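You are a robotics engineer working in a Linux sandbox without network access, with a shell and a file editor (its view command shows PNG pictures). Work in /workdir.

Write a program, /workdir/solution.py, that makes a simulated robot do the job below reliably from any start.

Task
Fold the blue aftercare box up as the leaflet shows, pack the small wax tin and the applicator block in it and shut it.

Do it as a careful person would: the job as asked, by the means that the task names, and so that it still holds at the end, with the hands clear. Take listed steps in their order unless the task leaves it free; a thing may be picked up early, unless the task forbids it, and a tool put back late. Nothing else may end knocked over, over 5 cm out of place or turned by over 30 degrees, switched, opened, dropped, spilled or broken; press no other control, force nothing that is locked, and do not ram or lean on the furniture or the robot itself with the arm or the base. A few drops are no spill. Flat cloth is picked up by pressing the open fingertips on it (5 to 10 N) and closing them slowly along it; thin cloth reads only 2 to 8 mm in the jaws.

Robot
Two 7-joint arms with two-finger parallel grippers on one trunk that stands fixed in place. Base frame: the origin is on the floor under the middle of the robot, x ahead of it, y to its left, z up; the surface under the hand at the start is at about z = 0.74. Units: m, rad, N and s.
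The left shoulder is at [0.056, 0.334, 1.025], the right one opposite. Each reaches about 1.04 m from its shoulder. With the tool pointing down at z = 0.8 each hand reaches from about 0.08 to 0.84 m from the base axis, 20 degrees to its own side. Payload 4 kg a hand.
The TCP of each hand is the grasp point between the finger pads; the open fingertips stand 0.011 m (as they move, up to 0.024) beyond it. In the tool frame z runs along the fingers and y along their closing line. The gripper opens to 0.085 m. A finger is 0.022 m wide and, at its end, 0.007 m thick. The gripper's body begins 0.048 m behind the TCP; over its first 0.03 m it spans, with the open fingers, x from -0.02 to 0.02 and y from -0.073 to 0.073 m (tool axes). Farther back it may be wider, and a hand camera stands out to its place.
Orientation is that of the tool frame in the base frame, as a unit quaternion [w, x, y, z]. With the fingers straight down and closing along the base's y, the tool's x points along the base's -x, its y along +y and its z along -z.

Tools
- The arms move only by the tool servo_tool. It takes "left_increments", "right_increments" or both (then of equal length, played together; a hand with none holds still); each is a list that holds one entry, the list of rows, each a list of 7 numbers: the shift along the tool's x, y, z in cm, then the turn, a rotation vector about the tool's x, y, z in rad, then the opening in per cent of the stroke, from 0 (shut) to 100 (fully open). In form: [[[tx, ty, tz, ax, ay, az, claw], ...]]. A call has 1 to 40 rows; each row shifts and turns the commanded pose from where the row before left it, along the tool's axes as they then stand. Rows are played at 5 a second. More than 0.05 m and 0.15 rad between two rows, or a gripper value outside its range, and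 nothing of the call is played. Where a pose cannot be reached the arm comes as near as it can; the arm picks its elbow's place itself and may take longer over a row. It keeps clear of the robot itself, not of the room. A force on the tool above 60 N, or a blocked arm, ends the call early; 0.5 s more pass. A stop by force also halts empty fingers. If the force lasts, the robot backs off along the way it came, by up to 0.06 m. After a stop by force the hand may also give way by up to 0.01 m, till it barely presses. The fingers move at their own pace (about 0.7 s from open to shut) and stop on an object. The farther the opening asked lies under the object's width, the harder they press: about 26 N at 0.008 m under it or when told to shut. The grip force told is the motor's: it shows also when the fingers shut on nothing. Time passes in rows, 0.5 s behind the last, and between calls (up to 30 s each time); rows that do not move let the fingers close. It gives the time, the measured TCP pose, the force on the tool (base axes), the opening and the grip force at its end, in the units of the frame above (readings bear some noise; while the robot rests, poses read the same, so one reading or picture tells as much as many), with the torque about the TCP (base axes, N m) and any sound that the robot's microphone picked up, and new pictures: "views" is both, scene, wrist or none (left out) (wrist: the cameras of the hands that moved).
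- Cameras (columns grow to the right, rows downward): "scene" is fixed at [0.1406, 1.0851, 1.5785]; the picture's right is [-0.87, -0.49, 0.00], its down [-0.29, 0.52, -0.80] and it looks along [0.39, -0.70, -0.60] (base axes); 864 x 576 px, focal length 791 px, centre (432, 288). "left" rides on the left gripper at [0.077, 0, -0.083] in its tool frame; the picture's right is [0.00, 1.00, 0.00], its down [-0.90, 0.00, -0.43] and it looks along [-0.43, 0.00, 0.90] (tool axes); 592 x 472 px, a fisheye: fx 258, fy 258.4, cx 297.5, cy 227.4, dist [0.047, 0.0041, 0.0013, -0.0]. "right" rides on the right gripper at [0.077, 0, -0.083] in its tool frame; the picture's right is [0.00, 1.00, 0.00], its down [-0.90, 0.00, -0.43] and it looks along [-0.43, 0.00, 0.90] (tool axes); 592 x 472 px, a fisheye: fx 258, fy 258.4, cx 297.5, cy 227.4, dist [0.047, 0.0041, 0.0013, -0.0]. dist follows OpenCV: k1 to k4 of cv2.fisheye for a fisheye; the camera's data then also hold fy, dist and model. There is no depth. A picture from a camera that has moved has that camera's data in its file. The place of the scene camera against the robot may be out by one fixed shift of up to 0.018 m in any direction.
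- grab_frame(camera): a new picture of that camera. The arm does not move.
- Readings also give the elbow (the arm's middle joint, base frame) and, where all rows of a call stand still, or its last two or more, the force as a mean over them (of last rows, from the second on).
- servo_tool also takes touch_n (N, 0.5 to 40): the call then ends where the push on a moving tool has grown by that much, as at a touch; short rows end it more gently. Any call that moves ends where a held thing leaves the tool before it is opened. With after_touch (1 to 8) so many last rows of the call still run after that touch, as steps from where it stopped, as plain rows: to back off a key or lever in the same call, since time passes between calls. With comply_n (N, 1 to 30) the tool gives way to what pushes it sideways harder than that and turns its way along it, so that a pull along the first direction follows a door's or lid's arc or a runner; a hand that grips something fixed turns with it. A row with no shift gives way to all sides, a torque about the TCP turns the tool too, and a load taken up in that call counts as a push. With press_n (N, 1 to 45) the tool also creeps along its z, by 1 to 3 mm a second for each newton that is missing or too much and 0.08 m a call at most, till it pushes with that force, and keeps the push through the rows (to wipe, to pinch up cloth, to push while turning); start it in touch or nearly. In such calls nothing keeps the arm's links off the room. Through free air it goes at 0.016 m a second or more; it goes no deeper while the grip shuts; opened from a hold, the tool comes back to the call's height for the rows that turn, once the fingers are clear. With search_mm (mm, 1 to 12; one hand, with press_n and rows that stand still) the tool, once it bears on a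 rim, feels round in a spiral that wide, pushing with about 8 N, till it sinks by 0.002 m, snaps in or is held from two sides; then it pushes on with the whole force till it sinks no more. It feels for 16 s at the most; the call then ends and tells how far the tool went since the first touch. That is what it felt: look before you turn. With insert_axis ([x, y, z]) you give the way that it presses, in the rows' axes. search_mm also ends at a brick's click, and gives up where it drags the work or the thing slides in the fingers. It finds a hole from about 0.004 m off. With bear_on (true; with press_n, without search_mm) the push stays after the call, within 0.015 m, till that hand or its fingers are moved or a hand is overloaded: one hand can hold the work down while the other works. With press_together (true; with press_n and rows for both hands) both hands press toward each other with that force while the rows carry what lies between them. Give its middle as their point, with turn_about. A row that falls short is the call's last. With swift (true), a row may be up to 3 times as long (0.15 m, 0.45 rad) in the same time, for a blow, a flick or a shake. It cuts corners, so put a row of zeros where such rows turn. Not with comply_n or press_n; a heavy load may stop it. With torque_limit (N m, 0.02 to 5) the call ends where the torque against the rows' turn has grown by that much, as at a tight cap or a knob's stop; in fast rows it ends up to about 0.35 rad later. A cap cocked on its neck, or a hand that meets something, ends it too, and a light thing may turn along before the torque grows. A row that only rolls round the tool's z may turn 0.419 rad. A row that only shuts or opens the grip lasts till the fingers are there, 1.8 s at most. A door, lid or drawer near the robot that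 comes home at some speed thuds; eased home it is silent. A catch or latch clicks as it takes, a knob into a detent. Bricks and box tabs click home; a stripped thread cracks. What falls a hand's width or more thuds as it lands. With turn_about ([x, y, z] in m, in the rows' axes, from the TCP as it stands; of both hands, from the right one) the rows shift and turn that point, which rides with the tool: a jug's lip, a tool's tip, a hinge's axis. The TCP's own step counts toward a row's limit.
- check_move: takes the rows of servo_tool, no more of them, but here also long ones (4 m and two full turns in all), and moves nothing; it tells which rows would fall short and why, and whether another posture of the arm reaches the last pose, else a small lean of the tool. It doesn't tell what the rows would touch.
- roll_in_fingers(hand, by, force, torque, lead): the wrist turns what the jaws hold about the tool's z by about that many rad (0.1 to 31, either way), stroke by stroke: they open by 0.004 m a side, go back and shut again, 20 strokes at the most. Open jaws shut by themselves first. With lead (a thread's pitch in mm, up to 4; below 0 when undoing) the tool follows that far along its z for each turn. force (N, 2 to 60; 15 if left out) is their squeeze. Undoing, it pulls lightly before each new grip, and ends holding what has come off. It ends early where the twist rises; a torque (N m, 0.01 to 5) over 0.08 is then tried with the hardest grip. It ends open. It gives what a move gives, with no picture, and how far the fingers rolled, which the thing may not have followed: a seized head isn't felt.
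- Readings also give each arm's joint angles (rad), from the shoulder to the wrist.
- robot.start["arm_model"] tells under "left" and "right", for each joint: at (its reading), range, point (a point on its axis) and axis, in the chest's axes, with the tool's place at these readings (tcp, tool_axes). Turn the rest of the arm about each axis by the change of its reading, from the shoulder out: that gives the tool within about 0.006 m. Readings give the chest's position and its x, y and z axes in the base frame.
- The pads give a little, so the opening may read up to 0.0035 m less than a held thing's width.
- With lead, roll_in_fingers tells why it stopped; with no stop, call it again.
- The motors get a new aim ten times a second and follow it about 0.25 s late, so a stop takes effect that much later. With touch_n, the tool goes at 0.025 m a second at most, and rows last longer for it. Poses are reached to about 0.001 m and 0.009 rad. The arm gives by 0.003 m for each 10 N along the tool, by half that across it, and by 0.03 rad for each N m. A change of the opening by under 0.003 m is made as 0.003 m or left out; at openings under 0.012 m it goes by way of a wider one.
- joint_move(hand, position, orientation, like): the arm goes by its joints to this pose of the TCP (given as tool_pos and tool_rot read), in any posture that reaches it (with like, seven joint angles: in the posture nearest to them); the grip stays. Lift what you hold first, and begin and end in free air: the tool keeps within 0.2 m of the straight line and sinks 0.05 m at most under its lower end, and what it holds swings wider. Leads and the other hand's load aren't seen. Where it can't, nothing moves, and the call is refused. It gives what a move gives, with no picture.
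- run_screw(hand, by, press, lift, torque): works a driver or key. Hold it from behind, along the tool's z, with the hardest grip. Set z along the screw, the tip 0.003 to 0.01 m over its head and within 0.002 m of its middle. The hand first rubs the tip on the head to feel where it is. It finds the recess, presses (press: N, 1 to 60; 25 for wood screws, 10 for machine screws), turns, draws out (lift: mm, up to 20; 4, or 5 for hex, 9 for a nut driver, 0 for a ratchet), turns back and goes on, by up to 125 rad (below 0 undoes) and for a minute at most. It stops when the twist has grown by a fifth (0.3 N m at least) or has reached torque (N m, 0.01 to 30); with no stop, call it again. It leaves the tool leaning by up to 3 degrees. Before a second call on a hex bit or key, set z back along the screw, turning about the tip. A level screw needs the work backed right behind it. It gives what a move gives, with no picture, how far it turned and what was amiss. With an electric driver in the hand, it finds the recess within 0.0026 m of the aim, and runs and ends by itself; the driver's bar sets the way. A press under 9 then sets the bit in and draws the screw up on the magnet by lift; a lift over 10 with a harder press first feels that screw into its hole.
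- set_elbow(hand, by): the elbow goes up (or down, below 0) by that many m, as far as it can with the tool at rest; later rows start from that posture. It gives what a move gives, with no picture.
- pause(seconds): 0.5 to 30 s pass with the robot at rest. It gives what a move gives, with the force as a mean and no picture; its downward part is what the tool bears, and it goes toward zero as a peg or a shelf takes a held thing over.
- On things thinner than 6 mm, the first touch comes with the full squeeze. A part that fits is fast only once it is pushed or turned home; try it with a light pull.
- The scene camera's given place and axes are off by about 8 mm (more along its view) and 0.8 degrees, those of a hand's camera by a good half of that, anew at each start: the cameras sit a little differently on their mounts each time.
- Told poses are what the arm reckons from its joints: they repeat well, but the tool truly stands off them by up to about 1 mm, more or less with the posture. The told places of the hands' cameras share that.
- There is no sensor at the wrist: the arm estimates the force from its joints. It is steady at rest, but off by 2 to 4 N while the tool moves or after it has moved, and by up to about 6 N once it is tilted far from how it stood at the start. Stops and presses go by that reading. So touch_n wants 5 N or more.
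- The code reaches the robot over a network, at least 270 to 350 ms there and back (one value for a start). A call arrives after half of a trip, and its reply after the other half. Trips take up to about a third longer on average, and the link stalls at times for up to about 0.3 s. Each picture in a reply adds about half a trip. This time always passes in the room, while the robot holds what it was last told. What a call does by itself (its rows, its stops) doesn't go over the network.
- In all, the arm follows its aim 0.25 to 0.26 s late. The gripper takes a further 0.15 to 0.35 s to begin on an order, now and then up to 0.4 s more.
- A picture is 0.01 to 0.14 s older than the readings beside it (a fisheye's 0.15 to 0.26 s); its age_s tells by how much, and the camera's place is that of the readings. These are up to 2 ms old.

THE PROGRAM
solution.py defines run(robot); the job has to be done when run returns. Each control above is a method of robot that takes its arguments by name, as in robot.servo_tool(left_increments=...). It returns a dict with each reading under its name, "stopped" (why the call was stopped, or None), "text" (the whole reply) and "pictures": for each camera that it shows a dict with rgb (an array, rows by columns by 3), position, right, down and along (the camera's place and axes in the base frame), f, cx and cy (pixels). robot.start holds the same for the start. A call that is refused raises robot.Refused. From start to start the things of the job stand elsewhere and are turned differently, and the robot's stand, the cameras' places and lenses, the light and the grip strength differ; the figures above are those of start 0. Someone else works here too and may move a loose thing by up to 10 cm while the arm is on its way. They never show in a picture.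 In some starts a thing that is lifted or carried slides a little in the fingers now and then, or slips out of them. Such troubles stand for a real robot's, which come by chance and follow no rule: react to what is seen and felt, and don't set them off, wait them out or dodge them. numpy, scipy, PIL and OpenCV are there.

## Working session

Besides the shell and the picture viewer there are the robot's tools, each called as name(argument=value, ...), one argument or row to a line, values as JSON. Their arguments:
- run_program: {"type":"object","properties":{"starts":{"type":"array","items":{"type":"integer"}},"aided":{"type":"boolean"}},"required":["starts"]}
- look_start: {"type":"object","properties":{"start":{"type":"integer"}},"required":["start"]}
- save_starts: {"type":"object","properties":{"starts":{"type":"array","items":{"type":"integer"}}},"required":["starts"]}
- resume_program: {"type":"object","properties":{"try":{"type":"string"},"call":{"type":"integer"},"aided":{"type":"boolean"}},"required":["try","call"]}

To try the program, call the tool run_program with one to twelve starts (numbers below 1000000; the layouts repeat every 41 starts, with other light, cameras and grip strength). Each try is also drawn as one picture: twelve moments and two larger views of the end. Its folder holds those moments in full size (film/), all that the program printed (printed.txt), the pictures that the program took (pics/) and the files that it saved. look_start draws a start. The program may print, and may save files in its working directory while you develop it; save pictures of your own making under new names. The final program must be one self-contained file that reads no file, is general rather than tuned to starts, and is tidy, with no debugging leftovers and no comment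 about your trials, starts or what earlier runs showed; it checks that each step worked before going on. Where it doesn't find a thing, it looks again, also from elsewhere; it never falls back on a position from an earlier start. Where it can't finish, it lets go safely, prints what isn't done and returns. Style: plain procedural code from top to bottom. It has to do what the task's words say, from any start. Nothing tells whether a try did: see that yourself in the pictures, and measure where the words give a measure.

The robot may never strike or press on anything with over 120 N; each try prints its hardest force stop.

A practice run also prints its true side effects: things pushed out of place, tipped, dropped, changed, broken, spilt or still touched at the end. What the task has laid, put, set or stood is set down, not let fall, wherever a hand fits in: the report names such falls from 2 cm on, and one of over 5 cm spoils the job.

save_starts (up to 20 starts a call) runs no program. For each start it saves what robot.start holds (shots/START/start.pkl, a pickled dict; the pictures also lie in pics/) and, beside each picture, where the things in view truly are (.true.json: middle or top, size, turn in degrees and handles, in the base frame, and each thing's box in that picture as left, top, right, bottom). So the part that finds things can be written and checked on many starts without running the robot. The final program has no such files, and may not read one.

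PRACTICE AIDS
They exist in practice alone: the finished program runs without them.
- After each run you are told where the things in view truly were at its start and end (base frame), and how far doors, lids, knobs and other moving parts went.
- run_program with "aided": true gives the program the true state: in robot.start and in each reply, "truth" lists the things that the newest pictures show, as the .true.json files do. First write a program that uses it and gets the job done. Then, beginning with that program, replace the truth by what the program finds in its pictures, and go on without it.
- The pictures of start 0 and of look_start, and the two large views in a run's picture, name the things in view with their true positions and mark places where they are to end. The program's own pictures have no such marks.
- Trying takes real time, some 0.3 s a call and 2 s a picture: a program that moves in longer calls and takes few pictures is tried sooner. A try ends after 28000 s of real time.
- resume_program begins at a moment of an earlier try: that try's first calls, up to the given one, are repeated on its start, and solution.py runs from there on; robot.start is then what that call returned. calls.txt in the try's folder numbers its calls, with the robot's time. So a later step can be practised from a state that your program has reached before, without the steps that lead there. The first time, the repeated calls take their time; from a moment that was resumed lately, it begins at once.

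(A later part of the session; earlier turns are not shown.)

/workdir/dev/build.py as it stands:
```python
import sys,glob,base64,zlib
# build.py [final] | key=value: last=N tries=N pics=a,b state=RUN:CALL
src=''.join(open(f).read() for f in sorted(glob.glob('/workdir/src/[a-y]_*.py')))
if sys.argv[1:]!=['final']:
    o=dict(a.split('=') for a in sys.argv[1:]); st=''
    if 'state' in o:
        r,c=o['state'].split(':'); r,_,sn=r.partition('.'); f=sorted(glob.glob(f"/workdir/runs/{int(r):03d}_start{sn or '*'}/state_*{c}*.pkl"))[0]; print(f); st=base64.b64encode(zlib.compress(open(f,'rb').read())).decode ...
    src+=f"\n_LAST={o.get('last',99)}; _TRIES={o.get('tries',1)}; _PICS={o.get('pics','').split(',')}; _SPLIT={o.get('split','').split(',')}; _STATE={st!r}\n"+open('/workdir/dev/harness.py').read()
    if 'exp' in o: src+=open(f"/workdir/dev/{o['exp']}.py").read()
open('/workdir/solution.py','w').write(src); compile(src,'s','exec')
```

```bash
cd /workdir && cat src/f_fold.py
```

```text
# ---------------------------------------------------------------- folding the tray

WALLS = [('side', s) for s in SIDES]
WINGS = [('wing', s) for s in SIDES]


def overlook(hand):
    return watch(hand, above(hand, 100), at((0, end_of(hand) * 90, 140), outward(hand, 8), 0))


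def lift_edge(hand, rot, spot, edge, inward, length, angle, push=14, squeeze=19):
    """Press a finger's pad against a cut edge that lies on the table and swing the panel up."""
    def pad(inset, height):
        return at((*(edge + inset * inward), height), rot, 40, spot)

    dig = (box.axes @ (*inward, 0))[0] * push / 8  # pushing away from the robot drives the tip down
    holding = aimed(arms.holder)
    go(hand, pad(-9, 65), pad(-9, 10), STAY, pad(-9, 3), pad(-9, -3), STAY, STAY, step=25)
    table = np.clip(yielded(hand)[2] - 3, -1, 2.5)
    for level in (table + 0.5, table - 0.7):
        play({hand: [pad(-9, level), pad(-4, level), pad(-2, level), pad(0.5, level), pad(push, level + dig), STAY],
              arms.holder: [STAY] * 7 + [(holding - (push - 8) * vec(*inward, 0), None, None)]}, step=3)
        give = min(-yielded(hand)[:2] @ inward + 1.5, push + 5)
        if give > 3.5:
            break
        play({hand: [pad(push, 9), pad(-9, 9), pad(-9, level - 1)], arms.holder: [(holding, None, None)]}, step=6)
    else:
        raise Trouble('the finger slid over the edge')
    arc = []
    for a in (1, 2, 3, 4, *np.linspace(6, angle, 15)):
        radius = length - min(give, squeeze) * (1 - max(0, a - 30) / 80)
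        arc.append(pad(push - give + length - radius * cos(a) + min(3, a / 10),
                       level + dig + min(a / 3, 4) - max(0, a - 20) / 10 + radius * sin(a)))
    play({hand: [*arc, STAY], arms.holder: [STAY] * 15 + [(holding, None, None)]}, step=12)


def lift_side(s):
    rot, spot = outward(B, 18, 9 * s), (11, 20 * s, 0)
    go(B, at((s * 135, 45, 90), rot, 40, spot))
    lift_edge(B, rot, spot, vec(s * 127.5, 15), vec(-s, 0), 51, 78)
    go(B, at((s * 137, 15, 52), rot, 40, spot), step=12)


def bend_side(s):
    """Card springs back by about half, so a crease that is to stand upright is bent nearly double."""
    rot, spot = outward(B, 20, 12 * s), (11, -7 * s, 0)

    def push(a):
        return at((s * (76.5 + 37 * cos(a) + 1.5 * sin(a)), 50, 1.5 + 37 * sin(a) - 1.5 * cos(a)), rot, 0, spot)

    go(B, at((s * 135, 50, 75), rot, 0, spot), STAY, at((s * 135, 50, 8), rot, 0, spot), step=25)
    go(B, *map(push, np.linspace(15, 163 + 3 * s, 17)), *dwell(11), *map(push, range(150, 64, -12)), step=12)


def fold_sides():
    hold_floor(F, -5, 35, 28)
    for _ in range(8):
        inspect(overlook(B), *WALLS)
        low = [s for s in SIDES if box.angle['side', s] < 80]
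        if not low:
            return let_go(F, 40)
        (lift_side if box.angle['side', low[0]] < 20 else bend_side)(low[0])
    raise Trouble('a side does not stand')


def fold_ear(hand, s):
    e, side = end_of(hand), box.angle['side', s]

    def push(a, height=14):
        normal = vec(s * cos(a), e * sin(a))
        point = vec(s * (76.5 + 13 * cos(side)), e * 78.2) + 45 * vec(-s * sin(a), e * cos(a))
        point += normal * (1.5 + abs(normal) @ (8, 11))
        return at((*point, height), outward(hand, 14, -s * np.clip((a - 95) / 3, 0, 20)), 0)

    first = box.angle['ear', s, e] - 25 - 0.8 * max(0, 85 - side)
    go(hand, above(hand, 100), push(first, 75), push(first), step=25)
    go(hand, *map(push, np.linspace(first, 163, 18)), *dwell(7), *map(push, np.linspace(150, 62, 8)),
       push(62, 75), step=14)
    box.angle['ear', s, e] = 88


def fold_ears(hand):
    holder = F if hand == B else B
    ears = [('ear', s, end_of(hand)) for s in SIDES]
    go(hand, above(hand, 100), at((0, end_of(hand) * 90, 140), outward(hand, 8), 0))
    hold_floor(holder, end_of(holder) * 38, 30, 22)
    for _ in range(3):
        inspect(overlook(hand), *WALLS, *ears)
        loose = [ear for ear in ears if box.angle[ear] < 78]
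        if not loose:
            return
        for ear in loose:
            fold_ear(hand, ear[1])
    raise Trouble('an ear does not stay folded in')


def fold_back_ears():
    fold_ears(B)
    let_go(F, 90)


def fold_front_ears():
    fold_ears(F)


def raise_front():
    """Stand the end panel up, take it, and swing the front wall up with it."""
    if arms.holder != B:
        overlook(F)
        hold_floor(B, 38, 30, 22)
        inspect(overlook(F), 'front', 'inner')
    if box.angle.get('front', 0) > 25:
        return
    rot, spot = rx(9) @ ACROSS, (0, 20, 0)

    def carry(a, gap=0):
        return at((0, -81.5 - 54.4 * cos(a), 29 + 53 * sin(a)), rot, gap)

    go(F, at((0, -196, 110), outward(F, 8), 40), at((0, -196, 80), rot, 40, spot))
    lift_edge(F, rot, spot, vec(0, -188), vec(0, 1), 51, 84)
    go(F, at((0, -139, 29), rot, 40, spot), at((0, -139, 29), rot, 20, (0, 10, 0)), carry(0), *jaws(0), step=8)
    if opening(F) < 1.5:
        raise Trouble('the end panel did not come up')
    go(F, *map(carry, range(5, 91, 5)), *dwell(4))
    if opening(F) < 1.5:
        raise Trouble('the end panel slipped out of the fingers')
    go(F, *map(carry, (80, 70, 60)), *jaws(30), at((0, -109, 115), rot, 30), step=15)
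    box.angle.update(front=50, inner=22)


def lock_front():
    """Roll the end panel over the ears and press its tabs into the floor."""
    if arms.holder != B:
        overlook(F)
        hold_floor(B, 38, 30, 22)
        inspect(overlook(F), *WALLS, 'front', 'inner')

    def roll(front, fold):
        """A fingertip curls up if it is shoved along the card, so it keeps to one spot of the panel."""
        point = vec(25, -81.6, 1.5) + rx(-front) @ (vec(0, -57, 0) + rx(-fold) @ (0, -41, 0))
        gap = 4 + 41 * sin(max(fold, 90))
        return at(point, rx(np.interp(fold, (45, 90, 165), (25, 14, 0))) @ ACROSS, gap, (0, -gap / 2, 0))

    rest = np.clip(box.angle.get('top', 0) + box.angle['inner'], 20, 90)
    go(F, above(F, 130), at((25, -180, 130), rx(25) @ ACROSS, 45), roll(25, rest), step=25)
    go(F, *[roll(front, rest) for front in range(30, 91, 10)], *[roll(90, a) for a in np.arange(rest, 105, 8)],
       *[roll(90, a) for a in (110, 120, 128, 135) for _ in range(3)], at((25, -69, 12), ACROSS, 33), STAY, step=7)
    for _ in range(4):
        go(F, at((25, -73, 11), ACROSS, 24), at((25, -78.4, 11), ACROSS, 9), *jaws(0), STAY, step=3)
        if opening(F) < 13:
            break
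        go(F, at((25, opening(F) / 2 - 84, 11), ACROSS, opening(F) + 6), *dwell(1), step=3)
    box.angle.update({'top': 20, 'inner': 68, **dict.fromkeys(WALLS, 87)})
    if not 7 < opening(F) < 13:
        raise Trouble('the end panel did not roll over')
    let_go(B, 90)
    press = rz(-45) @ ry(-35) @ DOWN
    go(B, at((-70, 30, 120), press, 0), at((-75, -55, 100), press, 0), at((-52, -77, 62), press, 0, TOE))
    arms.clicks = 0
    for push in (42, 48, 54):
        bear(B, push)
        for gap in (14, 0, 14):
            if arms.clicks < 2:
                go(F, *jaws(gap))
        let_go(B, 0)
        if arms.clicks >= 2:
            break
        play({B: [at((-52, -77, 62), press, 0, TOE)], F: jaws(0)})
    go(F, *jaws(30), above(F, 110), step=15)
    go(B, at((-75, -55, 100), press, 0), at((-70, 120, 170), press, 40))
    if arms.clicks < 2:
        raise Trouble('the tabs did not click home')
    box.angle.update({'front': 90, 'top': 92, 'inner': 88, **dict.fromkeys(WALLS, 90),
                      ('ear', -1, -1): 90, ('ear', 1, -1): 90})


# ---------------------------------------------------------------- folding the lid

RESTING = (31, 14)  # about where the back wall and the lid stay by themselves once raised


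def lid_grip(back, lid, gap=0, along=138):
    """B on the middle of the lid's end, its fingers along the lid."""
    return at(on_lid(back, lid, 0, along, 0), rx(back + lid - 90) @ ACROSS, gap)


def swing_lid(start, end):
    return [lid_grip(*angles) for angles in np.linspace(start, end, 12)]


def hold_tray(*creases):
    """F holds the tray down and B looks at the lid."""
    if arms.holder != F:
        go(B, above(B, 250), at((-70, 190, 230), ACROSS, 85))
        hold_floor(F, -32, 25, 22)
    inspect(watch(B, above(B, 250), at((-70, 190, 230), ACROSS, 85)), *creases)


def raise_back():
    hold_tray('back', 'lid')
    if box.angle['back'] + box.angle['lid'] < 6:
        rot, spot = rx(-9) @ ACROSS, (0, -20, 0)
        lift_edge(B, rot, spot, vec(0, 327.5), vec(0, -1), 195, 45, push=9, squeeze=4.5)
        go(B, *[at(on_lid(0, a, 0, along, 0), rot, 40, spot) for a, along in ((35, 194), (28, 220))], step=12)
    rot = rx(-45) @ ACROSS

    def under(lid, along, gap):
        return at(on_lid(0, lid, 0, along, -2), rot, gap, (0, -gap / 2, 0))

    go(B, under(25, 235, 85), under(3.5, 215, 85), under(3.5, 183, 85), under(15, 182, 85), under(25, 175, 60),
       under(35, 160, 40), under(45, 138, 30), under(45, 138, 15), lid_grip(0, 45), *jaws(0), step=15)
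    if opening(B) < 1.5:
        raise Trouble('the lid did not come into the fingers')
    go(B, *swing_lid((0, 45), (88, 2)), *dwell(1), *swing_lid((88, 2), RESTING))
    if opening(B) < 1.5:
        raise Trouble('the lid slipped out of the fingers')
    go(B, *jaws(60), lid_grip(*RESTING, 60, 230))
    box.angle['back'], box.angle['lid'] = RESTING


def see_lid(*creases):
    """The angles of the back wall and the lid; if these have sunk too low to be taken, they are raised."""
    hold_tray('back', 'lid', *creases)
    if box.angle['back'] + box.angle['lid'] < 28:
        raise_back()
        hold_tray('back', 'lid', *creases)
    return box.angle['back'], box.angle['lid']


def break_wing(s, back, lid):
    """B takes a wing from its end and rolls it about its crease."""
    def roll(a, gap=0, along=108):
        point = on_lid(back, lid, s * (72 + 26 * cos(a)), along, 26 * sin(a))
        return at(point, rx(back + lid - 90) @ rz(-s * a) @ ACROSS, gap)

    go(B, roll(0, 70, 235), roll(0, 70), *jaws(0), STAY)
    if opening(B) < 1.5:
        raise Trouble('a wing did not come into the fingers')
    go(B, *map(roll, range(7, 113, 7)), STAY, *map(roll, range(104, 55, -8)), *jaws(20), roll(56, 20, 235))
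    box.angle['wing', s] = 56


def bend_wing(s, back, lid):
    """F presses a wing over against the lid that B holds."""
    def touch(x, off, tilt=8):
        return at(on_lid(back, lid, s * x, 112, off), rx(back + lid) @ ry(s * tilt) @ outward(F, -12), 0,
                  (-11, 7 * s, 0))

    def push(a):
        radius = 28 + max(0, a - 130) / 8
        return touch(72 + radius * cos(a) + 1.5 * sin(a), radius * sin(a) - 1.5 * cos(a))

    go(F, touch(110, 65, 4), touch(110, 18))
    go(F, *map(push, np.linspace(40, 174, 18)), *dwell(8), *map(push, range(160, 69, -15)), touch(92, 70, 0),
       step=12)
    box.angle['wing', s] = 90


def fold_wings():
    rest, upright = see_lid(*WINGS), (73, 17)
    for s in SIDES:
        if box.angle['wing', s] < 40:
            break_wing(s, rest[0] + 2, rest[1] + 2)
            rest = see_lid(*WINGS)
    go(B, lid_grip(*rest, 75, 235), lid_grip(*rest, 75), *jaws(0), STAY)
    if opening(B) < 1.5:
        raise Trouble('the lid did not come into the fingers')
    go(B, *swing_lid(rest, upright), STAY)
    let_go(F, 95)
    go(F, at((0, -60, 130), outward(F, 40), 0), at((0, -10, 160), outward(F, 78), 0))
    for s in SIDES:
        if box.angle['wing', s] < 85:
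            bend_wing(s, *upright)
    go(F, at((0, -40, 140), outward(F, 60), 0))
    go(B, *swing_lid(upright, RESTING), *jaws(50), lid_grip(*RESTING, 50, 235))
    box.angle['back'], box.angle['lid'] = RESTING
    hold_tray('back', 'lid', *WINGS)
    if min(box.angle[wing] for wing in WINGS) < 85:
        raise Trouble('a wing does not stay folded')


def fold_flap():
    """Fold the flap only a little past square: its spring is what will keep the lid shut."""
    if arms.holder != F:
        see_lid('flap')

    def grip(back, lid, flap, gap=0, out=13):
        point = on_lid(back, lid, 0, 153, 0) + rx(back + lid + flap) @ (0, out, 0)
        return at(point, rx(back + lid + flap - 90) @ ACROSS, gap)

    start = [box.angle.get(name, 0) for name in ('back', 'lid', 'flap')]
    folded, raised, rest = (12, 18, 100), (52, 14, 55), (*RESTING, 55)
    go(B, grip(*start, 70, 80), grip(*start, 70), *jaws(0), STAY)
    if opening(B) < 1.5:
        raise Trouble('the flap did not come into the fingers')
    go(B, *[grip(*a) for a in np.linspace(start, folded, 15)], STAY, STAY,
       *[grip(*a) for a in np.linspace(folded, raised, 8)], *[grip(*a) for a in np.linspace(raised, rest, 5)],
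       *jaws(30), grip(*rest, 30, 70))
    box.angle['flap'] = 55
    hold_tray('back', 'lid', 'flap')
    let_go(F, 100)
    if box.angle['flap'] < 35:
        raise Trouble('the flap does not stay folded')
```

```bash
cd /workdir && cat src/g_pack.py; cat dev/harness.py 2>/dev/null | head -150
```

```text
# ---------------------------------------------------------------- packing

PACKED_AT = {'tin': vec(0, -33), 'block': vec(0, 40)}


def is_packed(name):
    x, y = abs(to_box((*room.things[name], TABLE))[:2] - PACKED_AT[name])
    return x < 40 and y < 13


def grip_rotation(name, hand, place, yaw):
    """The upright grip across the thing that leaves most room for the fingers and the camera."""
    other = next(key for key in SIZE if key != name)
    card = cKDTree(card_points()[:, :2])
    middle = 150 if hand == 'left' else -150
    choices = []
    for spin in np.arange(0, 360, 15 if name == 'tin' else 180) + yaw:
        rot = rz(spin) @ DOWN
        fingers = place + np.outer((-60, -40, 40, 60), rot[:2, 1])
        body = place + vec((100, 0), (-65, 0), (0, 75), (0, -75)) @ rot[:2, :2].T
        gaps = (card.query(fingers)[0].min(), on_map(room.clear, body).min() + 15,
                np.linalg.norm(fingers[1:3] - room.things[other], axis=1).min() - RADIUS[other], 35)
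        twist = abs(wrap(spin - middle))
        choices.append((min(gaps) - 0.02 * twist - 5 * max(0, twist - 135), spin))
    return base_pose(*place, 0, max(choices)[1], 0)[1]


def carry_path(hand, goal, rot):
    """A way that keeps the load low over the table and rises only over the card."""
    card = to_box(card_points())
    swing = (lean_and_spin(hand, box.axes @ rot @ mirror())[1] - lean_and_spin(hand, arms.aim[hand][1])[1])
    path = []
    for t in np.linspace(0, 1, 22):
        point = aimed(hand)[:2] * (1 - t) + goal * t
        apart = np.maximum(np.linalg.norm(card[:, :2] - point, axis=1) - 70, 0)
        path.append((vec(*point, max(42, (card[:, 2] + 42 - 1.5 * apart).max()) + 10),
                     rz(mirror()[1, 1] * swing * (t - 1)) @ rot, None))
    return path


def pack(name):
    hand, place, yaw = hover_over(name)
    if is_packed(name):
        return
    for _ in range(3):
        if np.linalg.norm(place - SHOULDER[hand][:2]) < 685 and on_map(room.clear, place) > 95:
            break
        slide_thing(hand, name, card_points()[:, :2])
        hand, place, yaw = hover_over(name)
    width = SIZE[name][1]
    rot = grip_rotation(name, hand, place, yaw)
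    seen = confirm(watch(hand, at(to_box((*place, TABLE + 115)), rot, 85)), name)
    rot = grip_rotation(name, hand, *seen) if name == 'block' else rot
    x, y, _ = to_box((*seen[0], TABLE))
    in_tray = max(abs(x), abs(y)) < 80
    gap = width + (10 if in_tray else 22)
    seen = confirm(watch(hand, at((x, y, 75), rot, gap), at((x, y, 50), rot, gap), at((x, y, 36), rot, gap)), name)
    x, y, _ = to_box((*seen[0], TABLE))
    if go(hand, at((x, y, 28), rot, gap), (at((x, y, 5 + 3 * in_tray), rot, width)[0], rot, gap),
          step=5, touch_n=10)['stopped']:
        raise Trouble(f'the fingers did not get down round the {name}')
    go(hand, *jaws(width - 12))
    if not holds(hand) or opening(hand) > width + 5:
        go(hand, *jaws(gap))
        raise Trouble(f'the {name} did not come into the fingers')

    rot = ACROSS if name == 'block' else outward(hand) @ rz(180)
    go(hand, *carry_path(hand, PACKED_AT[name], rot), STAY, step=25, carrying=True)
    room.things[name] = to_base((*PACKED_AT[name], 0))[:2]
    go(hand, (at((*PACKED_AT[name], 5), rot, width)[0], None, None), step=5, touch_n=8, carrying=True)
    if aimed(hand)[2] > 45:
        go(hand, *carry_path(hand, vec(x, y), rot), step=25, carrying=True)
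        room.things[name] = seen[0]
        raise Trouble(f'the {name} did not go down into the box')
    go(hand, *jaws(width + 8), above(hand, 100), step=12)
    confirm(watch(hand, above(hand, 130), (None, None, 85)), name)
    if not is_packed(name):
        raise Trouble(f'the {name} does not lie in the box')


def pack_tin():
    pack('tin')


def pack_block():
    pack('block')


# ---------------------------------------------------------------- shutting

def straddle(lid):
    """B's rear finger stays behind the back wall while its front finger pushes the lid to this angle."""
    rear = vec(0, 81.5, 40)
    front = min((on_lid(90, lid, 0, along, -1.5) for along in np.arange(60, 100, 0.25)),
                key=lambda point: abs(np.linalg.norm(point - rear) - 86))
    return at(rear, rx(-heading((rear[1] - front[1], front[2] - rear[2]))) @ ACROSS, 85, (0, -42.5, 0))


def look_at_box():
    inspect(watch(F, above(F, 140), at((0, -110, 150), outward(F, 10), 70))
            + watch(B, above(B, 250), at((-70, 150, 230), ACROSS, 85)), 'back', 'lid')


def tuck_flap(bend):
    """F bends the flap in and leads it behind the front wall while B lowers the lid; tell if it went in."""
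    def fingertips(y, z):
        return at((0, y, z), outward(F, 42), 0, HEEL)

    def tuck(lid, flap):
        crease = on_lid(90, lid, 0, 153, 0)
        return fingertips(*(crease + rx(90 + lid + flap) @ (0, min(28, crease[2] - 69), -1.5))[1:])

    go(F, fingertips(-130, 155), fingertips(-84, 152), STAY)
    go(F, fingertips(-84, 124), *[tuck(60, flap) for flap in (75, 86, 96, 106)], STAY, step=6)
    lids = np.linspace(60, 79, 12)
    flaps = np.interp(lids, (60, 69, 74, 79), (106, bend, bend, 100))
    play({B: list(map(straddle, lids)), F: list(map(tuck, lids, flaps))})
    view, = watch(F, fingertips(-100, 72), fingertips(-125, 120), at((-70, -85, 160), ACROSS, 0))
    outside = to_base([[(x, -94, 62) for x in range(-40, 41, 10)]])
    return np.median(sample(view.blue, project(view, outside))) < 0.1


def shut():
    def stop(y, z):
        return at((0, y, z), outward(F, 42), 70, HEEL)

    def behind(y, z, lean):
        return at((0, y, z), rx(-lean) @ ACROSS, 85, (0, -42.5, 0))

    look_at_box()
    go(F, stop(-105, 80), stop(-95, 45), stop(-86, 45), step=20)
    go(B, behind(365, 200, 40), behind(365, 15, 50), STAY)
    go(B, behind(230, 15, 55), behind(150, 18, 60), behind(108, 20, 64), behind(94, 28, 62), straddle(60), STAY, step=12)
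    go(F, stop(-125, 55))
    for bend in (112, 120, 128):
        if tuck_flap(bend):
            break
        go(B, *map(straddle, range(76, 59, -4)))
    else:
        raise Trouble('the flap did not go in behind the front wall')
    go(B, *map(straddle, range(80, 92)), STAY)
    go(F, at((0, -90, 130), outward(F, 20), 0, TOE))
    go(F, *[at((0, -55, z), outward(F, 20), 0, TOE) for z in (75, 60, 56, 53, 52)], *dwell(10), step=12)
    go(B, (aimed(B) + (0, 12, 10), None, None), (aimed(B) + (0, 20, 50), None, None), step=6)
    let_go(F, 110)
    box.angle.update(back=89, lid=92, flap=88)
    look_at_box()
    if box.angle['lid'] < 80:
        raise Trouble('the lid does not stay down')


STEPS = (('set the blank out', set_out), ('fold up the sides', fold_sides),
         ('fold in the back ears', fold_back_ears), ('fold in the front ears', fold_front_ears),
         ('raise the front wall', raise_front), ('roll the front wall over and lock it', lock_front),
         ('raise the back wall', raise_back), ('fold the wings', fold_wings), ('fold the flap', fold_flap),
         ('pack the tin', pack_tin), ('pack the block', pack_block), ('shut the lid', shut))


def run(robot):
    arms.robot, arms.reading = robot, robot.start
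    arms.aim = {hand: (*measured(hand), min(85, opening(hand))) for hand in SHOULDER}
    for number, (task, step) in enumerate(STEPS):
        for _ in range(TRIES):
            try:
                step()
                break
            except Trouble as trouble:
                print(f'Trying to {task}: {trouble}')
                clear_hands()
        else:
            print('Not done:', '; '.join(name for name, _ in STEPS[number:]))
            return
    print('The box is folded, packed and shut.')

# ======== dev harness (not part of the final program)
import pickle as _pk, base64 as _b64, sys as _sys, json as _json
np.set_printoptions(precision=1,suppress=True,linewidth=200)
_D=SimpleNamespace(calls=0,T={},log=open('dev.log','w'),t=0,insp=[])
_N={'front wall':'front','wall top':'top','inner wall':'inner','back wall':'back','lid':'lid','lid flap':'flap'}
for _s,_w in((-1,'left'),(1,'right')):
    _N[_w+' side']=('side',_s); _N[_w+' lid wing']=('wing',_s); _N[_w+' front ear']=('ear',_s,-1); _N[_w+' back ear']=('ear',_s,1)
def _p(*a): print(*a,file=_D.log,flush=True)
def _nm(k): return k if isinstance(k,str) else k[0][0]+''.join('-+'[x>0] for x in k[1:])
def _ang():
    m=int(mirror()[1,1]); return {(k if isinstance(k,str) else (k[0],k[1]*m,*k[2:])):_D.T[n]['now'] for n,k in _N.items() if n in _D.T}
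def _tb():
    b=_D.T.get('blue aftercare box')
    return '' if not b else f"box{to_box(np.array(b['centre'])*1000)} {wrap(b['yaw']+90-heading(box.axes[:,1])):.1f}d t{b['tilt']}"
class _Rob:
    def __init__(s,r): s.r=r; s.start=r.start; s.Refused=r.Refused; s.old={}
    def __getattr__(s,n):
        def f(**k):
            fr=_sys._getframe(1); names=[]
            while fr and fr.f_code.co_name not in('run','g'):
                if fr.f_code.co_name not in('play','go','watch','look','<listcomp>'): names.append(f'{fr.f_code.co_name}')
                fr=fr.f_back
            if n=='servo_tool' and 'views' not in k and set(names[:1])&set(_PICS): k['views']='wrist'
            r=getattr(s.r,n)(**k); _D.calls+=1
            new={t['name'].replace('blue aftercare box ',''):t for t in r.get('truth') or []}
            if r['pictures']: _D.T={**{n:t for n,t in _D.T.items() if 'now' not in t},**new}
            o=f"{_D.calls} {r.get('time_s',0):.0f}s {'<'.join(names[:2])}"
            if n=='servo_tool':
                arms.reading=r
                for h in(F,B):
                    if h+'_increments' in k and h!=arms.holder: o+=f" {'F' if h==F else 'B'}{to_box(measured(h)[0])} e{yielded(h)} f{force(h).round()} o{opening(h):.1f}/{r[h+'_finger_force']:.0f}"
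                if arms.holder: o+=f" hold{to_box(measured(arms.holder)[0])[:2]}{force(arms.holder).round()}"
                o+=' '+(r['stopped'] or '')[:90]+' '.join(l[:170] for l in r['text'].split('\n') if not l.startswith(('time_s','left_','right_','chest','left joints','right joints','stopped in','stops so')))
            _p(o.replace('. ',' ').replace('.]',']').replace('  ',' '))
            if new and r['pictures']:
                a=_ang(); _p('     T',' '.join(f'{_nm(k)}={v:.1f}' for k,v in a.items() if abs(v-s.old.get(k,0))>0.45),_tb()); s.old.update(a)
            return r
        return f
_inspect=inspect
def inspect(views,*cr,**kw):
    _D.insp.append(dict(call=_D.calls,views=[(v.name,v.data) for v in views],box=_pk.dumps(box),mount=dict(mount),cr=cr,T=dict(_D.T),ang=_ang())); _pk.dump(_D.insp[-1],open(f'insp_{_D.calls:03d}.pkl','wb'))
    try: _inspect(views,*cr,**kw)
    finally: a=_ang(); _p('   SEE',_tb(),' '.join(f'{_nm(k)} {box.angle.get(k,0):.0f}/{a.get(k,-99):.0f}' for k in cr))
_find=find_thing
def find_thing(views,name,*a):
    r=_find(views,name,*a); t=_D.T.get({'tin':'small wax tin','block':'applicator block'}[name])
    _p('   SEE',name,r and r[0],r and t and (r[0]-np.array(t['centre'][:2])*1000,round(wrap(r[1]-t['yaw'],180)),t['centre'][2],t['tilt'])); return r
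def _wrap(i,f):
    def g():
        _pk.dump((box,mount,room,arms.aim,arms.holder,F,B,_D.calls,i),open(f'state_{_D.calls:03d}_{f.__name__}.pkl','wb'))
        _p(f'== {f.__name__} at call {_D.calls}',box.origin[:2],f'{heading(box.axes[:,0]):.1f}',*([mount['left'],mount['right']] if i==1 else []))
        try: f()
        except Trouble as e: _p('== TROUBLE',e); raise
    return g
_run=run
def run(robot):
    global STEPS,F,B,TRIES
    first=0; TRIES=_TRIES
    steps=[(n,_wrap(i,f)) for i,(n,f) in enumerate(STEPS)]
    if _STATE:
        import zlib
        b,m,r,aim,holder,F,B,_D.calls,first=_pk.loads(zlib.decompress(_b64.b64decode(_STATE)))
        vars(box).update(vars(b)); mount.update(m); vars(room).update(vars(r))
        def restore(): arms.aim=aim; arms.holder=holder
        STEPS=[('restore',restore)]+([('experiment',experiment)] if 'experiment' in globals() else steps[first:_LAST])
    else: STEPS=steps[:_LAST]
    _run(_Rob(robot))

def peek(*c): look(*(c or (B,)))
def mark(name='mark',i=0): _pk.dump((box,mount,room,arms.aim,arms.holder,F,B,_D.calls,i),open(f'state_{_D.calls:03d}_{name}.pkl','wb'))

_go=go
def go(hand,*w,**k):
    if _sys._getframe(1).f_code.co_name in _SPLIT:
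        for i in range(1,len(w)-1):
            if w[i] is STAY and w[i-1] is STAY and w[i+1] is not STAY:
                _go(hand,*w[:i+1],**{**k,'views':'wrist'}); return _go(hand,*w[i+1:],**k)
    return _go(hand,*w,**k)
```

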